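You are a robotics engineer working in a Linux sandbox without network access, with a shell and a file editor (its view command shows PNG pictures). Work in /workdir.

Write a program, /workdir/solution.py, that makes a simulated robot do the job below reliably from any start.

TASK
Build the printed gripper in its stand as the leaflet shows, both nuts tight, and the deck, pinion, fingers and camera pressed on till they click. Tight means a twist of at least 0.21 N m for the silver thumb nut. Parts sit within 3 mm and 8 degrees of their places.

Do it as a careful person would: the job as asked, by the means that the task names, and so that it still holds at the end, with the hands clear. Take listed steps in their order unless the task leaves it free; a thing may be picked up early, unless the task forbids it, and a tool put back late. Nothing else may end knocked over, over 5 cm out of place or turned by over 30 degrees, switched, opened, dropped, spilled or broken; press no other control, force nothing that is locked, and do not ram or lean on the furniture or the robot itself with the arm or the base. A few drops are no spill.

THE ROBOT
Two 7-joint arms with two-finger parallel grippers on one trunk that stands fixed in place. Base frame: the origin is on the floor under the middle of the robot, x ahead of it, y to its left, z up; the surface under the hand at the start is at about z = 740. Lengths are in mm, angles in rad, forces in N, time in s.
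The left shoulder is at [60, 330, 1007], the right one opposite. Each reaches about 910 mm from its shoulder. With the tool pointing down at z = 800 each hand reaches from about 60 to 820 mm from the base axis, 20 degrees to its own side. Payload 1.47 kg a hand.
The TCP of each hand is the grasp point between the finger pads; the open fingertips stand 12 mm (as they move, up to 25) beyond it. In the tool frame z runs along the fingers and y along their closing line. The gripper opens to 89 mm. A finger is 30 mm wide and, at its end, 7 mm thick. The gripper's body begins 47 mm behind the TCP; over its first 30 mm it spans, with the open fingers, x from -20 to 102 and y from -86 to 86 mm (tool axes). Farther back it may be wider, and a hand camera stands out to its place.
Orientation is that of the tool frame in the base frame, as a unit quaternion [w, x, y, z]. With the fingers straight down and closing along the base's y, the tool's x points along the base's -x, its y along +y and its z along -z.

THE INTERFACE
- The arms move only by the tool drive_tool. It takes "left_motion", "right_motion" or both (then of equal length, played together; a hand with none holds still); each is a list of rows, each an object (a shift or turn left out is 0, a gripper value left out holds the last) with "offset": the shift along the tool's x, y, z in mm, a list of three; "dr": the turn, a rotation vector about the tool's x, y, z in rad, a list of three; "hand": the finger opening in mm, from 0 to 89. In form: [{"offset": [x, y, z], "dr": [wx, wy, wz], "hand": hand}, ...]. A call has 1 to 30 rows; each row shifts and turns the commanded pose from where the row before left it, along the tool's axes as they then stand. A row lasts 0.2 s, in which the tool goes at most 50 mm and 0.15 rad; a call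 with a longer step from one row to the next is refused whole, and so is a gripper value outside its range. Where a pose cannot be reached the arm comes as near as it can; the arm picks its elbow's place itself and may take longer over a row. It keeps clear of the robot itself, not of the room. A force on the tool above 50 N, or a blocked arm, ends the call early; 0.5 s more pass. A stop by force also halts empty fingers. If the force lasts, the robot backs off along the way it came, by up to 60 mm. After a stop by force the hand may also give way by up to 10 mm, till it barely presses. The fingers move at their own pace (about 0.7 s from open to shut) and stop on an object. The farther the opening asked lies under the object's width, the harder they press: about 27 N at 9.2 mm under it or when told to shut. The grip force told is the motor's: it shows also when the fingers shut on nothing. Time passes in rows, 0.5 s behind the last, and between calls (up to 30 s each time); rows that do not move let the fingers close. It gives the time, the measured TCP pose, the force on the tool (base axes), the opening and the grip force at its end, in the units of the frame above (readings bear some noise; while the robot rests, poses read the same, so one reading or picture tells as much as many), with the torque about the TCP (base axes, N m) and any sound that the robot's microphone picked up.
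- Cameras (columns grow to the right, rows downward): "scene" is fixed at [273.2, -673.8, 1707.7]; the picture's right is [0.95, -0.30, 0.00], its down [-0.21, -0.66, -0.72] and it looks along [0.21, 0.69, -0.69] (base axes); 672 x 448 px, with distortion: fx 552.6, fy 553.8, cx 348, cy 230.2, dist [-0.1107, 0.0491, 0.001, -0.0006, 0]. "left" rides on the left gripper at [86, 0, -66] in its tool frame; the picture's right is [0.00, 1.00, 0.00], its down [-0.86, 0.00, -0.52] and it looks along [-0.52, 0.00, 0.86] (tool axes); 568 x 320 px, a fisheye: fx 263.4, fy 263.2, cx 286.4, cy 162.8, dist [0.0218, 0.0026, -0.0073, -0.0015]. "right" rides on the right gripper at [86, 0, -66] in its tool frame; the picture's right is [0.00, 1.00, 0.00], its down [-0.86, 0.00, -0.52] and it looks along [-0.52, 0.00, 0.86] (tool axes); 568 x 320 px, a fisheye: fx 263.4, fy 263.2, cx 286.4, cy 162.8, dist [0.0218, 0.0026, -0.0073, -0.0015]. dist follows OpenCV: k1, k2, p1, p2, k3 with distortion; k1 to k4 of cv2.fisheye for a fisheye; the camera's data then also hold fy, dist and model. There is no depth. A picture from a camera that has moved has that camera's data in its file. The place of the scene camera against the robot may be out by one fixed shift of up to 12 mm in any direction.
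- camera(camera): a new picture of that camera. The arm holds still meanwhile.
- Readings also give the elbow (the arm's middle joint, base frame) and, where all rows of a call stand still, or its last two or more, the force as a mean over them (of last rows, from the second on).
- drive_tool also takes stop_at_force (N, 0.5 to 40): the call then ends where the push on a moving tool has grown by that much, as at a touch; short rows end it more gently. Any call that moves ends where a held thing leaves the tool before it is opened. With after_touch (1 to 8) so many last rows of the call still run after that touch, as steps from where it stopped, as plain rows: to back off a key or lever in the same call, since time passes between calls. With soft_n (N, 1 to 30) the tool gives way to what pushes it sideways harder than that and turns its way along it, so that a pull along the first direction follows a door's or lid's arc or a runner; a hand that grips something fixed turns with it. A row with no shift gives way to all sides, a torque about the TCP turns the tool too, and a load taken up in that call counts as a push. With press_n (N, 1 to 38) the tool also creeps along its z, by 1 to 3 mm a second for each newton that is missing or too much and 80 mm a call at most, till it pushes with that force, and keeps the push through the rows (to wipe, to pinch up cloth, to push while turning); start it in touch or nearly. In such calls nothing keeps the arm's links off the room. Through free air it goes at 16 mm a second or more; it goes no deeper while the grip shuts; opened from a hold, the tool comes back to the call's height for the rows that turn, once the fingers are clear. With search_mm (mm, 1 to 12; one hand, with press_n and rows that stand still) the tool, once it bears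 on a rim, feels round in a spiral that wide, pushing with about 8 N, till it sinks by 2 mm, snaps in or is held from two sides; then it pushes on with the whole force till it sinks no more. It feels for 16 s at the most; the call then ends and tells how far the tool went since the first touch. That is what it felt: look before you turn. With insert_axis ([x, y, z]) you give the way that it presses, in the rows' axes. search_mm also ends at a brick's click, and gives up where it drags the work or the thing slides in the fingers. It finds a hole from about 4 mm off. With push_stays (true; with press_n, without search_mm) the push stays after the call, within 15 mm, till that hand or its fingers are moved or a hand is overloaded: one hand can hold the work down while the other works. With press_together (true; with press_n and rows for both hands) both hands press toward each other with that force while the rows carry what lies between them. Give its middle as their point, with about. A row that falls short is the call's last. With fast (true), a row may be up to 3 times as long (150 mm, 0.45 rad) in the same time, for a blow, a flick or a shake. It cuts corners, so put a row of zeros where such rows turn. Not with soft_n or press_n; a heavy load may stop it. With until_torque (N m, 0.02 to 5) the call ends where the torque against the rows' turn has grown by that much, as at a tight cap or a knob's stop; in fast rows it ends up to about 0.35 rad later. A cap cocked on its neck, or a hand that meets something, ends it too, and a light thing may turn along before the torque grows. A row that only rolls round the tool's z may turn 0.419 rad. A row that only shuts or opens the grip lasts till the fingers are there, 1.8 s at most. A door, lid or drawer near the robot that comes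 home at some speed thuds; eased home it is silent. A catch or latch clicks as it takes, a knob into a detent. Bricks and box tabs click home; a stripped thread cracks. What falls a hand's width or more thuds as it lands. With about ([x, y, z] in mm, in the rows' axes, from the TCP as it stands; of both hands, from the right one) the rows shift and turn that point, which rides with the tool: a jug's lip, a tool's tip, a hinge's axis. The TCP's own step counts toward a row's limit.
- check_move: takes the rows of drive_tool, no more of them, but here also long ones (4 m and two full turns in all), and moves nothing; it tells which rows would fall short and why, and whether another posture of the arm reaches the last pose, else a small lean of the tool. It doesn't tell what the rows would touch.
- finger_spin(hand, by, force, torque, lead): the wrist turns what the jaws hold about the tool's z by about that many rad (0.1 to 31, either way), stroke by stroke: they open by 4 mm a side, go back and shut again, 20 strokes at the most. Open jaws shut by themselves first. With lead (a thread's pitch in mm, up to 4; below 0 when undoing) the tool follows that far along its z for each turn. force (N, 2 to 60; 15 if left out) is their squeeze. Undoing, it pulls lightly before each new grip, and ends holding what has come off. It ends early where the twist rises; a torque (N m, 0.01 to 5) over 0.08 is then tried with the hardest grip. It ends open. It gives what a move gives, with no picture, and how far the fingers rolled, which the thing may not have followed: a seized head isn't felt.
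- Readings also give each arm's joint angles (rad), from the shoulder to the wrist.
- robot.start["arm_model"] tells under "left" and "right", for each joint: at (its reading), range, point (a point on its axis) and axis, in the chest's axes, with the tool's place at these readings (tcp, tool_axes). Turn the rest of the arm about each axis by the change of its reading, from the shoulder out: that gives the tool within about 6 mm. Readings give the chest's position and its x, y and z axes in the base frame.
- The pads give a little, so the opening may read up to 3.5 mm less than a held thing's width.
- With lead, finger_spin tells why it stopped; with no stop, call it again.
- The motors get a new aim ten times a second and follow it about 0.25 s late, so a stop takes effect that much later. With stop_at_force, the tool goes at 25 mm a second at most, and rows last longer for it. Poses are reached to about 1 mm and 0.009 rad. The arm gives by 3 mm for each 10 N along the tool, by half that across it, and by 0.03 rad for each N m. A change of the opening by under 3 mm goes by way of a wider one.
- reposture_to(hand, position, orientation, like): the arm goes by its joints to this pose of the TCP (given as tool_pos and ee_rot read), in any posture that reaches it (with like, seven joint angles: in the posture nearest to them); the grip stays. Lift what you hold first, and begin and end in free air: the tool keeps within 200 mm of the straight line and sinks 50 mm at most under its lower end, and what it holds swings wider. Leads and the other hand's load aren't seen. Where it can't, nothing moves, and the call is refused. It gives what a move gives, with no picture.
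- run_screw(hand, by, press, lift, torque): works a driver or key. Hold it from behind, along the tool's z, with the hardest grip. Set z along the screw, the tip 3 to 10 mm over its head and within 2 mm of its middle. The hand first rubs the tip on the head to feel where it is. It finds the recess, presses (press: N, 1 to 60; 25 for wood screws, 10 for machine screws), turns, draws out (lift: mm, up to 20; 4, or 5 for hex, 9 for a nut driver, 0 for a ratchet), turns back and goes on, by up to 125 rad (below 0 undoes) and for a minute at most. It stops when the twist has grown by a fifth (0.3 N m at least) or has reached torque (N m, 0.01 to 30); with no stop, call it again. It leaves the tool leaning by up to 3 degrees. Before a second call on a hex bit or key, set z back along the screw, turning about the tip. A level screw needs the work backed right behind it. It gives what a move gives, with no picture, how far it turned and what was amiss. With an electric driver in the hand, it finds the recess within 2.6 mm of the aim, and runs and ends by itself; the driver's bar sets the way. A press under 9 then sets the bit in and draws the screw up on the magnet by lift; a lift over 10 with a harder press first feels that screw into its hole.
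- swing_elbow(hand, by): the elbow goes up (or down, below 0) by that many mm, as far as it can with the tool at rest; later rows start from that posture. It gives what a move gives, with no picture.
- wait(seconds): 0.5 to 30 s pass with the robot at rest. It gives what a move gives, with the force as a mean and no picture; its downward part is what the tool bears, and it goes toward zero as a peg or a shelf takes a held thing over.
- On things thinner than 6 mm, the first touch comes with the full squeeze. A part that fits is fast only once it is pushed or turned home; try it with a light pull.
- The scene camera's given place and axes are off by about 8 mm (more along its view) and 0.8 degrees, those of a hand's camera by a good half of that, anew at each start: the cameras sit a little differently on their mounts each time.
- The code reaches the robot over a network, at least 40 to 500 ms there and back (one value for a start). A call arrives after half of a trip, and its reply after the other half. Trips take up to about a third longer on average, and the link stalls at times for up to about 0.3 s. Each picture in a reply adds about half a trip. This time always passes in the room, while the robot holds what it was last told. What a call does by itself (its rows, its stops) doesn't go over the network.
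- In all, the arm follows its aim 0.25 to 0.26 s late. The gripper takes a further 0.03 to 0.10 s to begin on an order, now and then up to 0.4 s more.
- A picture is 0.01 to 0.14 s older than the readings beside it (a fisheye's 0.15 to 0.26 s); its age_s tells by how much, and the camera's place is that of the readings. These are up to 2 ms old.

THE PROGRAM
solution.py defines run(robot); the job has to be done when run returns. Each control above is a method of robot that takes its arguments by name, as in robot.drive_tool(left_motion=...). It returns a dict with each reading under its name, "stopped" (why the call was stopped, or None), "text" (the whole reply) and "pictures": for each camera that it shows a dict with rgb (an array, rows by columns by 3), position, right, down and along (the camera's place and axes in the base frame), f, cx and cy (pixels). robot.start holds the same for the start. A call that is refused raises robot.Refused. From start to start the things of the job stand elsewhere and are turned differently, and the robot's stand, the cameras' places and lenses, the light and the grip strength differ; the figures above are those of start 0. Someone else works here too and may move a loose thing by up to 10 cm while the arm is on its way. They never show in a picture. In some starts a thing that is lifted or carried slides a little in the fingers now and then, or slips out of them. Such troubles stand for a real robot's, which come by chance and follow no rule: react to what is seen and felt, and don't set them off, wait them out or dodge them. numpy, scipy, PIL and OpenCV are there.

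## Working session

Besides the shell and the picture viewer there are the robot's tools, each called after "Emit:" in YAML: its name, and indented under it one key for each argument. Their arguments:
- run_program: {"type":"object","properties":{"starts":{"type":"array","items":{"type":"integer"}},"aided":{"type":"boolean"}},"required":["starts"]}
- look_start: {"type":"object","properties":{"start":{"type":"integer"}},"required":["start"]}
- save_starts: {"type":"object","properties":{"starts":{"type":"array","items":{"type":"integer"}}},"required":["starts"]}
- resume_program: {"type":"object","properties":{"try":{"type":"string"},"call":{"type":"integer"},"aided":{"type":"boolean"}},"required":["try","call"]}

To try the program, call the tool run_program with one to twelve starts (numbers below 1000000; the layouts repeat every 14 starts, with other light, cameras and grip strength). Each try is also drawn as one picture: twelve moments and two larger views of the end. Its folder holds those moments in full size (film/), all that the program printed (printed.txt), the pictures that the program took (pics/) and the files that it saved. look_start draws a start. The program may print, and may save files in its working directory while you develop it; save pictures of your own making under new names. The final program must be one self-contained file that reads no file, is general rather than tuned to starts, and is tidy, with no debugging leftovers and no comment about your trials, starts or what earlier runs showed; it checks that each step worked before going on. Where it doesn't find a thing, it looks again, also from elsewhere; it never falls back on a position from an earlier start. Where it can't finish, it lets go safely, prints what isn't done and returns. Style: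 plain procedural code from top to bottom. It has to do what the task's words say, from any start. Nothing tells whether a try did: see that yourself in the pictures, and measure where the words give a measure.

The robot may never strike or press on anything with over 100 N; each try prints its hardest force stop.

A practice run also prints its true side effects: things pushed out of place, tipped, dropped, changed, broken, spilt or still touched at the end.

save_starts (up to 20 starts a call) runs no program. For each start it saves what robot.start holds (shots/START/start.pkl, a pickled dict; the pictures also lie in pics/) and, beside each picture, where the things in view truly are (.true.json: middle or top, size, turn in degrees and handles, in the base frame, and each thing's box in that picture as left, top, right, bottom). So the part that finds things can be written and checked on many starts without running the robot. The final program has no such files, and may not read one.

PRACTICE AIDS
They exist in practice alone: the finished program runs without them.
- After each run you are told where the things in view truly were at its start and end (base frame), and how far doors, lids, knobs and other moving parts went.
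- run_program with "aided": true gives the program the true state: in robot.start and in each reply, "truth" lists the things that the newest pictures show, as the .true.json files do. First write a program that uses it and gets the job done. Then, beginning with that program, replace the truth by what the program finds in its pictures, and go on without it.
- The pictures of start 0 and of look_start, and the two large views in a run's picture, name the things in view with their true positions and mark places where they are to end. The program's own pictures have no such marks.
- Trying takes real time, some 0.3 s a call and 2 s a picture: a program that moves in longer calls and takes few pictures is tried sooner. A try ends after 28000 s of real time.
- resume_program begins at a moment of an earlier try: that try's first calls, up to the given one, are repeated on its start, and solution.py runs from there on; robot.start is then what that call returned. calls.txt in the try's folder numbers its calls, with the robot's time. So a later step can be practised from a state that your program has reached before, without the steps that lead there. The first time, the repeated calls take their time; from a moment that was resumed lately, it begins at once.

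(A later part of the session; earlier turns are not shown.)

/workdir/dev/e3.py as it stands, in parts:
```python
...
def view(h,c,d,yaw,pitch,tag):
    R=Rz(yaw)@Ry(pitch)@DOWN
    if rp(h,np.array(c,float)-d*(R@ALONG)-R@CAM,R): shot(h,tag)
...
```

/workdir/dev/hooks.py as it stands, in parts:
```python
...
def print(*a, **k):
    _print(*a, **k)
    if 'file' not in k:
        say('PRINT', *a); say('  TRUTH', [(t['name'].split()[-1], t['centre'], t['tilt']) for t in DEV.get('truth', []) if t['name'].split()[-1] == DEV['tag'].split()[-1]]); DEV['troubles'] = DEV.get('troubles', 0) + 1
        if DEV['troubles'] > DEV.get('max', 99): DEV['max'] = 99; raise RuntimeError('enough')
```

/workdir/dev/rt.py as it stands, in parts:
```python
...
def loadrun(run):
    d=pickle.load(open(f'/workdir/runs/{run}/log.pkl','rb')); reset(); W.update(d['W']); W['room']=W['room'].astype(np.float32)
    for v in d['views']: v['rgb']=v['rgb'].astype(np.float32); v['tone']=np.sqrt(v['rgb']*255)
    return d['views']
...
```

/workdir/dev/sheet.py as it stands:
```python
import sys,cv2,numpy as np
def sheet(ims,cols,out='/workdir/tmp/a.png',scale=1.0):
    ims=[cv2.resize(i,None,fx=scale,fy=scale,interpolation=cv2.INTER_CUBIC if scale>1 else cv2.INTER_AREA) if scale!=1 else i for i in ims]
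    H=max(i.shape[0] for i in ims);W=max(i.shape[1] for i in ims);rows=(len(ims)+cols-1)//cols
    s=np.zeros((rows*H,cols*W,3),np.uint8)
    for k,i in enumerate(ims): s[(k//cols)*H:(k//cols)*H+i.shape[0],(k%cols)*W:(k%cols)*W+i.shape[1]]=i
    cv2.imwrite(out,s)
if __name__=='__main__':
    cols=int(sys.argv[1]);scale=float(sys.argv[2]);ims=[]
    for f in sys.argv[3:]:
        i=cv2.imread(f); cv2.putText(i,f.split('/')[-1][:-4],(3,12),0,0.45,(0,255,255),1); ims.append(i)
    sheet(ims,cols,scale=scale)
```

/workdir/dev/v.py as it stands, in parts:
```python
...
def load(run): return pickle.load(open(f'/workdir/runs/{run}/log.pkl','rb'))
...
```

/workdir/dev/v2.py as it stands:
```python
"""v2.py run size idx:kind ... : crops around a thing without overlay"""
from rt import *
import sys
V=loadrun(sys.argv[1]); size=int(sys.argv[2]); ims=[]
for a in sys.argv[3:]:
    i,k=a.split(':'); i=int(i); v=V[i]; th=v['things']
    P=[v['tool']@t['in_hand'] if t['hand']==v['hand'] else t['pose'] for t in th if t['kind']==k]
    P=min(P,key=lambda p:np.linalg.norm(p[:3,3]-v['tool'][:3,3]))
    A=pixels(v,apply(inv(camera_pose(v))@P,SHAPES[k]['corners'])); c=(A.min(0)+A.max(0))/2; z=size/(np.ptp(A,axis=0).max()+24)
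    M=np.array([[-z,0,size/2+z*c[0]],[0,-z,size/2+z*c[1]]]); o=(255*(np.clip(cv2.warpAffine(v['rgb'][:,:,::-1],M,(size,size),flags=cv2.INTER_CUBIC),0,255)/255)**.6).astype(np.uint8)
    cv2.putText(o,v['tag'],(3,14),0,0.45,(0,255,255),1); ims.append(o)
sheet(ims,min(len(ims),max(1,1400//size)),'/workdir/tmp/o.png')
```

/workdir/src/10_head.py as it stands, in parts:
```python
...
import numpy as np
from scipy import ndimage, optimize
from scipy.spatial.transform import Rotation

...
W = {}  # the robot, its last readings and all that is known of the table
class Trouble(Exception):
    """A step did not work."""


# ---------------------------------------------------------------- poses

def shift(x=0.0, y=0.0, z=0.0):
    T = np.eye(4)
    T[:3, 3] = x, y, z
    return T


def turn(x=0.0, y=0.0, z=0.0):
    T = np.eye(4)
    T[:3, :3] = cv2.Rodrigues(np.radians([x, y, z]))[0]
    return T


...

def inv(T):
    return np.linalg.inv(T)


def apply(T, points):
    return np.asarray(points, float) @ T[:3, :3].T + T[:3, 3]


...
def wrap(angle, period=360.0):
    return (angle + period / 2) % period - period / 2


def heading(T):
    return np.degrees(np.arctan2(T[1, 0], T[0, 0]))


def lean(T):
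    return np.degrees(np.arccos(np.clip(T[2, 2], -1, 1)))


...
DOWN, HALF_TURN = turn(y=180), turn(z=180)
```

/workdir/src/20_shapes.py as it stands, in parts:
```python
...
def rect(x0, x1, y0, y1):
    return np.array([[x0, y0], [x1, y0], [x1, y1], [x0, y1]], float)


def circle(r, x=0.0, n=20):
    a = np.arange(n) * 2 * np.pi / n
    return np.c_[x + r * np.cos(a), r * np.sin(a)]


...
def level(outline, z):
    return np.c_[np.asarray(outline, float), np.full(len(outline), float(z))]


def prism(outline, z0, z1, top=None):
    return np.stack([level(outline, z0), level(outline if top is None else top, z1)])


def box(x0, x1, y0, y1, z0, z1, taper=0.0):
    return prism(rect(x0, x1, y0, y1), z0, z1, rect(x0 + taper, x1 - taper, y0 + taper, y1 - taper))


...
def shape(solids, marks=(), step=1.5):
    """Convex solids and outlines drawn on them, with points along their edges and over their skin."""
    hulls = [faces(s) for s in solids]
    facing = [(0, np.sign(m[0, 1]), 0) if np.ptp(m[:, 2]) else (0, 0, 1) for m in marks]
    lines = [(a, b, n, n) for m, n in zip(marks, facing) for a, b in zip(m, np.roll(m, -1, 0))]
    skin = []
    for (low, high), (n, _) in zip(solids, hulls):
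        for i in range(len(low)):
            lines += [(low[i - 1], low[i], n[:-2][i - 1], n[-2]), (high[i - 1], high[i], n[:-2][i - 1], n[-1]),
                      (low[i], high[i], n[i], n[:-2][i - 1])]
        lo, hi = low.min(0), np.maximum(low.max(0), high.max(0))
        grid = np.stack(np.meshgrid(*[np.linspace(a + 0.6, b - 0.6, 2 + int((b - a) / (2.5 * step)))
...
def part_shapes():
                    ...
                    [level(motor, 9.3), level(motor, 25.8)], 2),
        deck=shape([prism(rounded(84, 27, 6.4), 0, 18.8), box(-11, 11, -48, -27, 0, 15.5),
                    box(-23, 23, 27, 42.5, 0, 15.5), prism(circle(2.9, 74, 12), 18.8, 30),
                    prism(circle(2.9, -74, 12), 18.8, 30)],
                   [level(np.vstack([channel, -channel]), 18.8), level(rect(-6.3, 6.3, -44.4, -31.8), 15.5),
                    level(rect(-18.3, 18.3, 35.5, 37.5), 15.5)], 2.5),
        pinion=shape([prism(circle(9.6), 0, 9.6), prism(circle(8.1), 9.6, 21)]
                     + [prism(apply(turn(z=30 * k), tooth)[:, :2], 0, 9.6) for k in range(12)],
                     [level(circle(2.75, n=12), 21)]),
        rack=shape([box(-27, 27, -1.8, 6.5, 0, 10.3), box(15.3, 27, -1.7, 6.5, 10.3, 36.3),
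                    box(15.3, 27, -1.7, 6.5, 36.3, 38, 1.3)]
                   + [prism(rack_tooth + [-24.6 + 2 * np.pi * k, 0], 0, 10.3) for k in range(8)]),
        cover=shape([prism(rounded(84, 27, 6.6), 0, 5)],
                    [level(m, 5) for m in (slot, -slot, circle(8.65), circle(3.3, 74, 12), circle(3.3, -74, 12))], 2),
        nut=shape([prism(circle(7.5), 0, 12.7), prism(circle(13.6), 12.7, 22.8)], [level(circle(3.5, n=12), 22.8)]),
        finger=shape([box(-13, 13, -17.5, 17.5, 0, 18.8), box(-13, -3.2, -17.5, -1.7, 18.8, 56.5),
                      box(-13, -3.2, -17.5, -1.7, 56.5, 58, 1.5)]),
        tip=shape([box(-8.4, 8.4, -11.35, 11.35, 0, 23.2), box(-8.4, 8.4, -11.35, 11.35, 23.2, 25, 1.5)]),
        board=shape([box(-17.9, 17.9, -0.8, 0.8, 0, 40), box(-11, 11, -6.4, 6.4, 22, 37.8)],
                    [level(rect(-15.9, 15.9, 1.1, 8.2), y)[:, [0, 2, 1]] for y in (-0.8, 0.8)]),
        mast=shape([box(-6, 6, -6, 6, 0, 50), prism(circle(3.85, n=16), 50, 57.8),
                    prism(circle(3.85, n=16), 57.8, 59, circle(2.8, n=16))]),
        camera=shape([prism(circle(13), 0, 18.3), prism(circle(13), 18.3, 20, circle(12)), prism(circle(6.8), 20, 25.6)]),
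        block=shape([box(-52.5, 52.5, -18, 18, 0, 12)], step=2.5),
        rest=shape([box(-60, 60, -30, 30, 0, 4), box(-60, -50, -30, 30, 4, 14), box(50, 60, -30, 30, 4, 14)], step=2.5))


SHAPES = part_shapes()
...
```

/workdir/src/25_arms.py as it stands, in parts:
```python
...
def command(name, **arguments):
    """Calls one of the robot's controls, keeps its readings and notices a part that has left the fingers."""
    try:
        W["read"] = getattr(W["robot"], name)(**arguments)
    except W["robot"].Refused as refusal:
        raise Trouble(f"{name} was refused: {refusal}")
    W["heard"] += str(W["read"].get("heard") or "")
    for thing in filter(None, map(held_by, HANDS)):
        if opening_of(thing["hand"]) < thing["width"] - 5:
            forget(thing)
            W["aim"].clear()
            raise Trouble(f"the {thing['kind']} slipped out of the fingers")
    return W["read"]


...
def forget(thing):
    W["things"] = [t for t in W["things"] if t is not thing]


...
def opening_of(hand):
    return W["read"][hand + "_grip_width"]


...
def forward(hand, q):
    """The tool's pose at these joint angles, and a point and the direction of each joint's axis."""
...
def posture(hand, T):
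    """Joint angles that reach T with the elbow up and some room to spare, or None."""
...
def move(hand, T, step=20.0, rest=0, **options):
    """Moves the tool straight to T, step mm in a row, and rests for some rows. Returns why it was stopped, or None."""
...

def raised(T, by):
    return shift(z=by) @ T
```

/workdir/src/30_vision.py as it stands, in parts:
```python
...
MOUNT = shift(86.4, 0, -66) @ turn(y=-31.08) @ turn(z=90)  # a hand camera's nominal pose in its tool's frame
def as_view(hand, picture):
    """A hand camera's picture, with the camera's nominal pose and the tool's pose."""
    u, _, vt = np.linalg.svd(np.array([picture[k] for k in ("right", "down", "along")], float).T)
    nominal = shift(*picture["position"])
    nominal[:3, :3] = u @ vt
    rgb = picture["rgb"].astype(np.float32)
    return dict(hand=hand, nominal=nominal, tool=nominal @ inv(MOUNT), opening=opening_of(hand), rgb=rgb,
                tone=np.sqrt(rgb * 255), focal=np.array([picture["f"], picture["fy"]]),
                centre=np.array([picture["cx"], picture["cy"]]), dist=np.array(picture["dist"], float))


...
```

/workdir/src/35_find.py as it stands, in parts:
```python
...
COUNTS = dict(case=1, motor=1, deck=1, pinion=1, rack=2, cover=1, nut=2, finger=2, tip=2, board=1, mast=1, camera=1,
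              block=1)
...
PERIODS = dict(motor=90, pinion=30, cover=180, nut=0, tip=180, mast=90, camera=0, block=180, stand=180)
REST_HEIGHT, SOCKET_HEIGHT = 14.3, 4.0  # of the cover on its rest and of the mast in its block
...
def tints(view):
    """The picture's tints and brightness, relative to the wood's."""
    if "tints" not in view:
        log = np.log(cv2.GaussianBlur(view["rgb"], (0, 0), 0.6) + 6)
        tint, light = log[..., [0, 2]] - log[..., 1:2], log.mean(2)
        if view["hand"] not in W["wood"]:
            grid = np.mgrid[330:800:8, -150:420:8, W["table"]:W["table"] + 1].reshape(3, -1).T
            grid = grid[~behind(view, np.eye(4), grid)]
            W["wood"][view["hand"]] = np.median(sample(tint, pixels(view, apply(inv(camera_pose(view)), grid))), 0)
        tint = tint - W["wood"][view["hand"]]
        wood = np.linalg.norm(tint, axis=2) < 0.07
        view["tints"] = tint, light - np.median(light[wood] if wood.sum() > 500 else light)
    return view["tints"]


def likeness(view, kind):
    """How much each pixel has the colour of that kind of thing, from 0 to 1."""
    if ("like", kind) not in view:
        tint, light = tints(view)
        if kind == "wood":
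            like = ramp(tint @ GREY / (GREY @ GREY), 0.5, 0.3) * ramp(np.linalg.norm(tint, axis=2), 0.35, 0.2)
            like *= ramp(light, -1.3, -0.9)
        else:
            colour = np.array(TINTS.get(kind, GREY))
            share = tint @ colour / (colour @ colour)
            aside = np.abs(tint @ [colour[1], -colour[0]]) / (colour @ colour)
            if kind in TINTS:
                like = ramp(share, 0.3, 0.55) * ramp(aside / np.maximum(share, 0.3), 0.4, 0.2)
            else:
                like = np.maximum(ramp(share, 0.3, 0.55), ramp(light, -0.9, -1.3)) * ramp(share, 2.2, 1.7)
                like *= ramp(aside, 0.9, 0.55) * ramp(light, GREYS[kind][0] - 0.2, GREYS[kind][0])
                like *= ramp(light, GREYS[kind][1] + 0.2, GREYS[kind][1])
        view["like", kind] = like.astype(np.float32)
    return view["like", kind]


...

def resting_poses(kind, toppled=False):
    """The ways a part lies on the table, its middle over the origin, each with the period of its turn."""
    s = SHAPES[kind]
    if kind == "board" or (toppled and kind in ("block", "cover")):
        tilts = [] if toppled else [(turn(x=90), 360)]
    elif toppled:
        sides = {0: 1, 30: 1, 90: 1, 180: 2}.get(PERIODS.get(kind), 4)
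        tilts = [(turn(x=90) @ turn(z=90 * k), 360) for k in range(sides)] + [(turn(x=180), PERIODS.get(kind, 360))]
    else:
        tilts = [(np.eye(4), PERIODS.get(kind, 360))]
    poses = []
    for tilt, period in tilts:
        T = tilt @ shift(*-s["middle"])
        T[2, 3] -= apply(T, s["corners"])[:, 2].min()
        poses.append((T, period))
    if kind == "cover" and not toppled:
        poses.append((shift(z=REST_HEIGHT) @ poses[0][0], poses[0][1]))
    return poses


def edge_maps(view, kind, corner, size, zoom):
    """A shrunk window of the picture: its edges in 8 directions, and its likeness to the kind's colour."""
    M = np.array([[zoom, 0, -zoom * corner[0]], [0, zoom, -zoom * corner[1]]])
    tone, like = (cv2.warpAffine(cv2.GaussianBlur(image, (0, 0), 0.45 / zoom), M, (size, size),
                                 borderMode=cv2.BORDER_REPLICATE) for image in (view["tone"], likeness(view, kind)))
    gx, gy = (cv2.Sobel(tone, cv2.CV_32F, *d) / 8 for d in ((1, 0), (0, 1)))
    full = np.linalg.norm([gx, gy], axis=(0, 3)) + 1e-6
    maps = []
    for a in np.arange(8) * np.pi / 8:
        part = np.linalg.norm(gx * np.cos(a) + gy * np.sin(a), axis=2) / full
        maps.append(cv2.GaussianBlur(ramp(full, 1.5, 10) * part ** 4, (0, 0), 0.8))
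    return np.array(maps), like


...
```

View /workdir/tmp/o.png

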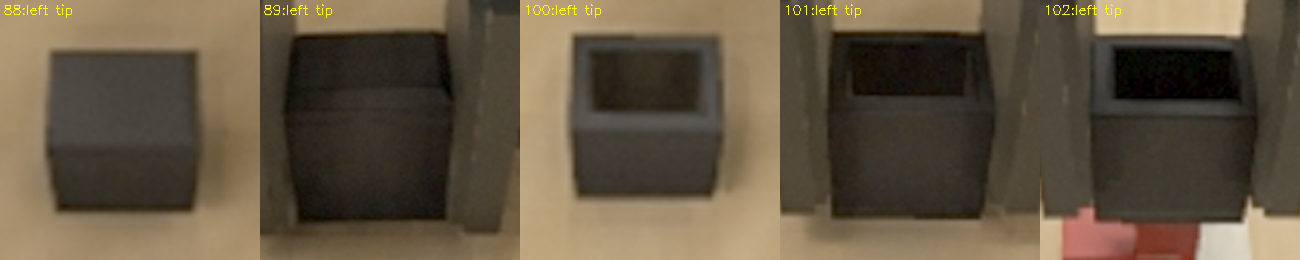

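```bash
cd /workdir; sed -n '/^\[432\]/,/^\[444\]/p' runs/020_start5/dev.txt | cut -c1-190; sed -n '432,442p' runs/020_start5/calls.txt | tr '\n' ';'; echo; grep -n -E "LOST|slipped|thud" runs/01[2-9]*/dev.txt | cut -c1-200 | head; grep -B9 -A3 -m1 "LOST" runs/016_start3/dev.txt | cut -c1-170
```

```text
[432]   drive r n=1  [693.1, -132.6, 835.3] F [0.4, 0.8, -1.2] M [-0.01, -0.01, 0.01] w 32.4 0.0  
[433]   drive r n=17 {'stop_at_force': 8} [691.7, -133.3, 769.5] F [0.4, -0.1, -0.5] M [0.0, 0.02, -0.01] w 32.4 0.0  
[434]   drive r n=1  [691.5, -133.1, 769.4] F [0.6, 0.0, -0.3] M [0.01, -0.04, 0.01] w 23.3 25.8  
[436]   picture 89:left tip
[437]   drive r n=8  [691.5, -134.3, 839.3] F [-0.1, 0.3, -0.2] M [-0.01, 0.03, 0.0] w 23.3 26.0  
[438]   repos r n=0  [489.3, 20.2, 839.1] F [-0.4, -0.2, 0.3] M [-0.01, -0.01, 0.0] w 23.3 25.9  
[440]   picture 90:left tip
[441] LOST drive_tool the tip slipped out of the fingers None [329.9, 291.1, 999.1] [489.7, 20.8, 786.8] 1425.0
[441] PRINT left tip: the tip slipped out of the fingers
[441]   TRUTH [('tip', [604.0, 120.0, 868.0], 2), ('tip', [490.0, 20.0, 823.0], 1)]
[442]   repos l n=0  [329.9, 291.1, 999.2] F [0.7, -0.2, -0.8] M [0.01, -0.02, -0.03] w 29.0 0.0  
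[443]   drive l n=1  [329.9, 291.1, 999.2] F [-0.2, 0.2, 0.3] M [0.0, -0.01, 0.01] w 37.4 0.0  
[444]   repos r n=0  [489.6, 20.7, 786.6] F [0.3, -0.3, 0.2] M [-0.01, -0.03, 0.03] w 13.3 0.1  
432 1400.0 s drive_tool;433 1404.9 s drive_tool;434 1406.8 s drive_tool;435 1408.8 s wait;436 1409.8 s camera;437 1413.3 s drive_tool;438 1415.8 s reposture_to;439 1417.7 s wait;440 1418.7 s camera;441 1425.0 s drive_tool;442 1426.7 s reposture_to;
runs/016_start3/dev.txt:12:[191]   repos l n=0  [427.8, -15.0, 909.5] F [-1.6, -1.2, -0.1] M [-0.01, -0.02, -0.01] w 43.9 0.0  heard=thud
```

```bash
cd /workdir; head -22 runs/016_start3/dev.txt | cut -c1-170; sed -n '183,193p' runs/016_start3/calls.txt | tr '\n' ';'; echo; cd dev; python3 v2.py 020_start5 260 89:tip 90:tip; sed -n '/^\[2[0-9]*\] ===== left finger/,/===== right tip/p' ../runs/020_start2/dev.txt | cut -c1-150 | head -32
```

```text
[180] ===== cover
[180] plan_fetch cover 1.2s {'hand': 'left', 'grip': array([ 26.,   1.,  19., 174.,   1., -23.]), 'width': 54, 'gap': 5, 'above': array([781., 121., 805., 116., 118., -10
[181]   drive l n=1  [584.1, 169.9, 876.6] F [0.3, 0.0, -0.7] M [0.01, 0.01, -0.01] w 63.8 0.1  
[182]   repos l n=0  [780.5, 120.2, 804.2] F [0.2, 0.3, -0.1] M [-0.03, 0.02, 0.03] w 63.8 0.2  
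[184]   picture 0:cover
[184] inspect cover 0.72 [781.9  94.7 754.6   0.    0.   89.9] moved 0.3
[185]   drive l n=1  [780.4, 120.1, 804.2] F [1.1, 0.3, 0.3] M [0.03, -0.01, -0.03] w 63.8 0.0  
[186]   drive l n=8 {'stop_at_force': 8} [780.8, 118.9, 772.8] F [0.0, -0.7, -0.4] M [-0.01, -0.01, -0.02] w 63.8 0.0  
[187]   drive l n=1  [780.6, 119.1, 772.5] F [-0.8, -0.1, 1.7] M [-0.03, 0.03, -0.01] w 54.4 26.2  
[189]   picture 1:cover
[190]   drive l n=4  [779.9, 119.4, 806.3] F [0.2, 0.9, -1.1] M [0.0, -0.03, -0.03] w 54.4 26.8  
[191]   repos l n=0  [427.8, -15.0, 909.5] F [-1.6, -1.2, -0.1] M [-0.01, -0.02, -0.01] w 43.9 0.0  heard=thud
[192]   repos l n=0  [428.1, -14.8, 909.3] F [0.2, -0.8, -0.2] M [-0.02, 0.01, -0.01] w 43.9 0.2 stopped: the held thing left the tool 
183 318.2 s wait;184 318.5 s camera;185 320.4 s drive_tool;186 322.8 s drive_tool;187 324.6 s drive_tool;188 325.8 s wait;189 326.0 s camera;190 327.9 s drive_tool;191 330.7 s reposture_to;192 331.6 s reposture_to;
[273] ===== left finger
[273] plan_fetch finger 2s ('right', 'tilt', 30, 'w', 15.8, 'to', array([490.,  20.]))
[274]   drive r n=1  [260.8, -369.4, 930.3] F [-0.7, 0.0, 0.4] M [0.0, 0.0, 0.01] w 25.8 0.0  
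[275]   repos l n=0  [331.1, 290.6, 999.8] F [-0.3, -0.1, -0.2] M [0.0, -0.03, 0.0] w 42.3 0.0  
[276]   repos r n=0  [835.0, -75.7, 846.6] F [0.2, -0.3, 0.6] M [0.01, -0.01, 0.01] w 25.8 0.0  
[278]   picture 59:left finger
[278] inspect finger 0.5 [835. -85.] lean 0 moved 3.5
[279]   drive r n=1  [839.0, -76.1, 846.0] F [0.0, 0.0, 1.2] M [-0.02, 0.02, 0.03] w 25.8 0.1  
[280]   drive r n=13 {'stop_at_force': 8} [838.4, -76.1, 798.0] F [0.9, 0.0, 0.4] M [0.01, 0.01, -0.03] w 25.8 0.1  
[281]   drive r n=1  [838.3, -76.0, 798.1] F [1.0, -0.8, 1.1] M [0.03, -0.02, -0.02] w 15.9 26.4  
[283]   picture 60:left finger
[284]   drive r n=8  [836.6, -74.9, 867.6] F [0.9, -0.4, 0.9] M [0.0, 0.02, -0.01] w 15.9 26.1  
[285]   repos r n=0  [491.6, 29.3, 868.0] F [-0.3, -0.3, 0.3] M [0.01, 0.02, 0.01] w 15.9 26.6  
[287]   picture 61:left finger
[287] SLID finger [-4.9 -0.1  3.9  0.4  0.6  0.3]
[288]   drive r n=15 {'stop_at_force': 5} [494.4, 30.1, 808.7] F [-0.3, -0.1, -0.7] M [0.03, -0.03, 0.01] w 15.9 26.2  
[289]   drive r n=12 {'stop_at_force': 3} [494.0, 29.4, 798.6] F [0.8, -0.5, -0.2] M [0.0, 0.05, 0.01] w 15.9 25.8  
[290]   drive r n=1  [494.0, 29.3, 798.6] F [0.2, 0.3, -0.2] M [-0.03, -0.03, -0.02] w 24.1 0.1  
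[291]   drive r n=5  [494.2, 27.8, 844.3] F [-0.1, -0.7, -0.2] M [-0.01, -0.01, 0.0] w 24.1 0.0  
[292]   drive l n=1  [331.5, 290.3, 999.0] F [-0.1, -0.1, 0.0] M [-0.03, -0.03, 0.03] w 47.0 0.1  
[293]   repos r n=0  [260.6, -370.3, 929.5] F [0.1, 0.4, -0.2] M [-0.02, 0.02, 0.0] w 24.1 0.1  
[294]   repos l n=0  [491.0, 20.5, 839.1] F [0.1, -0.5, 0.1] M [0.02, 0.03, -0.02] w 47.0 0.2  
[296]   picture 62:left finger
[296] inspect finger 0.77 [488.  19.] lean 0 moved 2.4
[297]   drive l n=1  [489.5, 19.1, 839.4] F [0.1, 0.2, -0.4] M [-0.01, 0.0, -0.03] w 47.0 0.0  
[298]   drive l n=18 {'stop_at_force': 8} [490.5, 19.2, 769.9] F [0.2, -0.2, 0.5] M [0.01, 0.02, 0.02] w 47.0 0.1  
[299]   drive l n=1  [490.4, 19.3, 769.8] F [-0.2, 0.2, -0.6] M [-0.02, 0.02, 0.03] w 34.9 25.7  
[301]   picture 63:left finger
[302]   drive l n=8  [489.8, 19.5, 840.2] F [-0.6, -0.2, 0.1] M [-0.01, -0.03, -0.02] w 34.9 25.2  
[303]   repos l n=0  [489.9, 18.7, 939.7] F [-0.2, -0.7, 0.4] M [0.01, 0.02, 0.02] w 34.9 25.1  
[304]   repos l n=0  [596.1, 265.0, 939.1] F [0.9, -0.1, -0.3] M [0.01, 0.01, 0.03] w 34.9 25.5  
[305]   repos l n=0  [596.0, 264.6, 894.2] F [0.2, 0.4, -0.8] M [0.04, -0.01, 0.0] w 34.9 24.8  
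```

View /workdir/tmp/o.png

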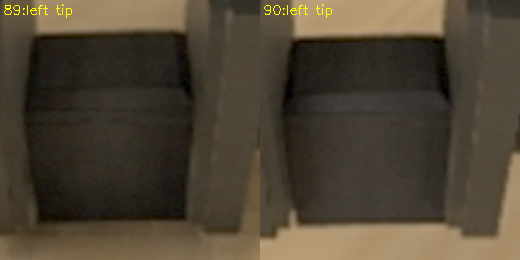

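```bash
cd /workdir/dev; cat > k1.py <<'E'
from rt import *
for run,p in (('020_start1',[474.2,-42,900]),('020_start6',[437.9,-52,941]),('020_start2',[452.9,214.2,901]),('020_start4',[492,37.9,900.5])):
    V=loadrun(run); W['read']=pickle.load(open('/workdir/shots/1/start.pkl','rb'))
    vs=[v for v in V if 'board' in v['tag'] and v['hand']=='right' and abs(v['opening']-36.3)<1.5]
    v=vs[0]; A=v['tool'].copy(); A[:3,3]=p
    th=[t for t in V[[x is v for x in V].index(True)+1]['things'] if t['kind']=='board'][0] if run in('020_start1','020_start6') else None
    b=[t for t in v['things'] if t['kind']=='board'][0]; ih=inv(v['tool'])@b['pose']
    board=shift(450,0,910); board=board if (board@inv(ih))[1,2]>0 else board@HALF_TURN
    T=board@inv(ih); qa,qb=posture('right',A),posture('right',T)
    P=np.array([forward('right',q)[0][:3,3] for q in np.linspace(qa,qb,21)])
    print(run,'head',round(heading(A)),'x',T[:3,0],'\n',qa,qb,'zmin',P[:,2].min().round(),'dev',np.linalg.norm(P-np.linspace(P[0],P[-1],21),axis=1).max().round())
    del V
print(W['arms']['right']['range'])
E
python3 k1.py
```

```text
020_start1 head 101 x [ 0. -0.  1.] 
 [ 0.61  0.19  0.    2.01  0.    0.94 -1.16] [ 0.17  0.37  0.    2.35  1.73  1.5  -2.73] zmin 849.0 dev 105.0
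020_start6 head 34 x [-0.  0. -1.] 
 [ 0.63  0.03  0.    2.08 -0.    1.03  0.05] [0.18 0.37 0.   2.35 1.73 1.5  0.42] zmin 877.0 dev 104.0
020_start2 head -120 x [-0. -0.  1.] 
 [ 1.08  0.81 -0.23  1.07  0.17  1.29  2.95] [ 0.18  0.37  0.    2.35  1.73  1.5  -2.73] zmin 856.0 dev 62.0
020_start4 head -90 x [-0.  0.  1.] 
 [0.7  0.39 0.   1.73 0.   1.03 2.28] [ 0.18  0.37  0.    2.35  1.73  1.5  -2.73] zmin 850.0 dev 101.0
[[-3.05433, 3.05433], [-2.02458, 2.05949], [-3.05433, 3.05433], [-0.05236, 3.15905], [-3.05433, 3.05433], [-1.65806, 3.10669], [-3.05433, 3.05433]]
```

```bash
cd /workdir; cp -r src tmp/src_020
python3 - <<'E'
import re
def sub(f,a,b,n=1):
    s=open('src/'+f).read(); assert s.count(a)>=1,(f,a); assert n==0 or s.count(a)==n,(f,a,s.count(a)); open('src/'+f,'w').write(s.replace(a,b))
sub('10_head.py','from scipy import ndimage, optimize\n','from scipy import ndimage, optimize, spatial\n')
sub('10_head.py','''    """A step did not work."""
''','''    """A step did not work."""


class Refusal(Trouble):
    """The robot would not make a move."""
''')
sub('10_head.py','''def inv(T):''','''def raised(T, by):
    return shift(z=by) @ T


def inv(T):''')
sub('25_arms.py','''


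def raised(T, by):
    return shift(z=by) @ T''','')
sub('25_arms.py','raise Trouble(f"{name} was refused','raise Refusal(f"{name} was refused')
sub('25_arms.py','''            forget(thing)
''','''            forget(thing)
            W["fallen"].add(thing["kind"])
''')
# underside marks
sub('20_shapes.py',"else (0, 0, 1) for m in marks]","else (0, 0, 1 if m[0, 2] else -1) for m in marks]")
sub('20_shapes.py',"[level(circle(2.75, n=12), 21)]),","[level(circle(2.75, n=12), z) for z in (0, 21)]),")
sub('20_shapes.py',"""        nut=shape([prism(circle(7.5), 0, 12.7), prism(circle(13.6), 12.7, 22.8)], [level(circle(3.5, n=12), 22.8)]),""",
"""        nut=shape([prism(circle(7.5), 0, 12.7), prism(circle(13.6), 12.7, 22.8)],
                  [level(circle(3.5, n=12), z) for z in (0, 22.8)]),""")
sub('20_shapes.py',"box(-13, -3.2, -17.5, -1.7, 56.5, 58, 1.5)]),","box(-13, -3.2, -17.5, -1.7, 56.5, 58, 1.5)], [level(rect(-3.4, 9.1, 4.9, 13.9), 0)]),")
sub('20_shapes.py',"box(-8.4, 8.4, -11.35, 11.35, 23.2, 25, 1.5)]),","box(-8.4, 8.4, -11.35, 11.35, 23.2, 25, 1.5)],\n                  [level(rect(-5.4, 5.4, -8.4, 8.4), 0)]),")
sub('20_shapes.py',"""        camera=shape([prism(circle(13), 0, 18.3), prism(circle(13), 18.3, 20, circle(12)), prism(circle(6.8), 20, 25.6)]),""",
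"""        camera=shape([prism(circle(13), 0, 18.3), prism(circle(13), 18.3, 20, circle(12)), prism(circle(6.8), 20, 25.6)],
                     [level(circle(4.2, n=12), 0)]),""")
# memory
sub('30_vision.py','''    rgb = picture["rgb"].astype(np.float32)
    return dict(hand=hand, nominal=nominal, tool=nominal @ inv(MOUNT), opening=opening_of(hand), rgb=rgb,
                tone=np.sqrt(rgb * 255), focal=''','''    return dict(hand=hand, nominal=nominal, tool=nominal @ inv(MOUNT), opening=opening_of(hand), rgb=picture["rgb"],
                tone=np.sqrt(picture["rgb"].astype(np.float32) * 255), focal=''')
sub('35_find.py','cv2.GaussianBlur(view["rgb"], (0, 0), 0.6)','cv2.GaussianBlur(view["rgb"].astype(np.float32), (0, 0), 0.6)')
sub('35_find.py','''        view["like", kind] = like.astype(np.float32)
    return view["like", kind]''','''        view["like", kind] = (like * 255).astype(np.uint8)
    return view["like", kind] / np.float32(255)''')
s=open('src/35_find.py').read()
a=s.index('def resting_poses'); b=s.index('def edge_maps')
s=s[:a]+'''def laid(kind, tilt):
    """The pose of a part that rests at that tilt, with its middle over the origin."""
    T = tilt @ shift(*-SHAPES[kind]["middle"])
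    return raised(T, -apply(T, SHAPES[kind]["corners"])[:, 2].min())


def resting_poses(kind):
    """The ways a part is laid out on the table, each with the period of its turn."""
    T = laid(kind, turn(x=90 * (kind == "board")))
    return [(raised(T, z), PERIODS.get(kind, 360)) for z in (0, REST_HEIGHT)[:1 + (kind == "cover")]]


def tilted_poses(kind, directions):
    """The same with each of these directions of the part pointing down, but for those that look alike."""
    period, poses = PERIODS.get(kind, 360), []
    for x, y, z in directions:
        around = wrap(np.degrees(np.arctan2(y, x)), period) if period > 30 and abs(z) < 0.999 else 0
        T = laid(kind, turn(y=np.degrees(np.arccos(np.clip(-z, -1, 1)))) @ turn(z=-around))
        if all(U[2, :3] @ (T @ turn(z=a))[2, :3] < 0.99 for U, _ in poses for a in range(0, 360, period or 360)):
            poses.append((T, period if abs(z) > 0.999 else 360))
    return poses


@functools.cache
def toppled_poses(kind):
    """The other ways in which a part can rest on the table."""
    if kind in ("block", "board", "cover"):
        return []
    s, stable = SHAPES[kind], []
    hull = spatial.ConvexHull(s["corners"])
    for plane in hull.equations:
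        face = s["corners"][s["corners"] @ plane[:3] + plane[3] > -0.3]
        flat = np.linalg.svd(face - face.mean(0))[2][:2].T
        outline = cv2.convexHull((face @ flat).astype(np.float32))
        margin = cv2.pointPolygonTest(outline, (s["skin"].mean(0) @ flat).tolist(), True)
        if plane[2] > -0.99 and margin > -1.5 and (np.ptp(face[:, 2]) > 6 or margin > 4):
            stable.append((-margin, *plane[:3]))
    return tilted_poses(kind, [face[1:] for face in sorted(stable)])


'''+s[b:]
open('src/35_find.py','w').write(s)
E
cat > dev/k2.py <<'E'
from rt import *
for k in COUNTS:
    print(k, SHAPES[k]['skin'].mean(0).round(1), [(round(lean(T)), (-T[2,:3]).round(1).tolist()[:2], p) for T,p in toppled_poses(k)])
E
cd dev; python3 k2.py
```

```text
case [-1.   0.5 17.1] [(90, [-1.0, -0.0], 360), (90, [0.0, 1.0], 360), (90, [0.0, -1.0], 360), (90, [1.0, -0.0], 360), (165, [0.0, 0.3], 360), (90, [0.7, -0.7], 360)]
motor [ 0.  -0.  19.6] [(90, [1.0, -0.0], 360), (90, [0.7, -0.7], 360), (127, [0.6, -0.6], 360)]
deck [-0.   1.   9.1] [(90, [-1.0, -0.0], 360), (90, [1.0, -0.0], 360), (90, [0.0, -1.0], 360), (90, [0.0, 1.0], 360), (160, [0.0, 0.3], 360), (90, [-0.3, -1.0], 360), (90, [0.3, -1.0], 360), (162, [0.0, -0.3], 360), (90, [-1.0, -0.3], 360), (90, [1.0, -0.3], 360), (90, [-1.0, 0.3], 360), (90, [1.0, 0.3], 360)]
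pinion [ 0.  -0.   7.6] [(180, [0.0, -0.0], 30), (116, [0.9, -0.0], 360), (90, [1.0, -0.0], 360)]
rack [ 5.4  0.6 11.2] [(90, [0.0, 1.0], 360), (90, [1.0, -0.0], 360), (100, [0.0, -1.0], 360), (148, [-0.5, -0.0], 360), (146, [-0.5, -0.2], 360), (90, [-1.0, -0.0], 360), (90, [0.0, -1.0], 360)]
cover [-0.  -0.   2.5] []
nut [ 0.   0.  13.7] [(180, [0.0, -0.0], 0), (65, [0.9, -0.0], 360), (90, [1.0, -0.0], 360)]
finger [-3.3 -3.9 21.7] [(90, [-1.0, -0.0], 360), (90, [0.0, -1.0], 360), (117, [0.0, 0.9], 360), (113, [0.9, -0.0], 360)]
tip [-0.   0.  14.5] [(90, [1.0, -0.0], 360), (90, [0.0, -1.0], 360), (180, [0.0, -0.0], 180)]
board [ 0.   0.  23.6] []
mast [-0.   0.  30.3] [(90, [1.0, -0.0], 360)]
camera [ 0.   0.  13.9] [(180, [0.0, -0.0], 0), (90, [1.0, -0.0], 360)]
block [-0. -0.  6.] []
```

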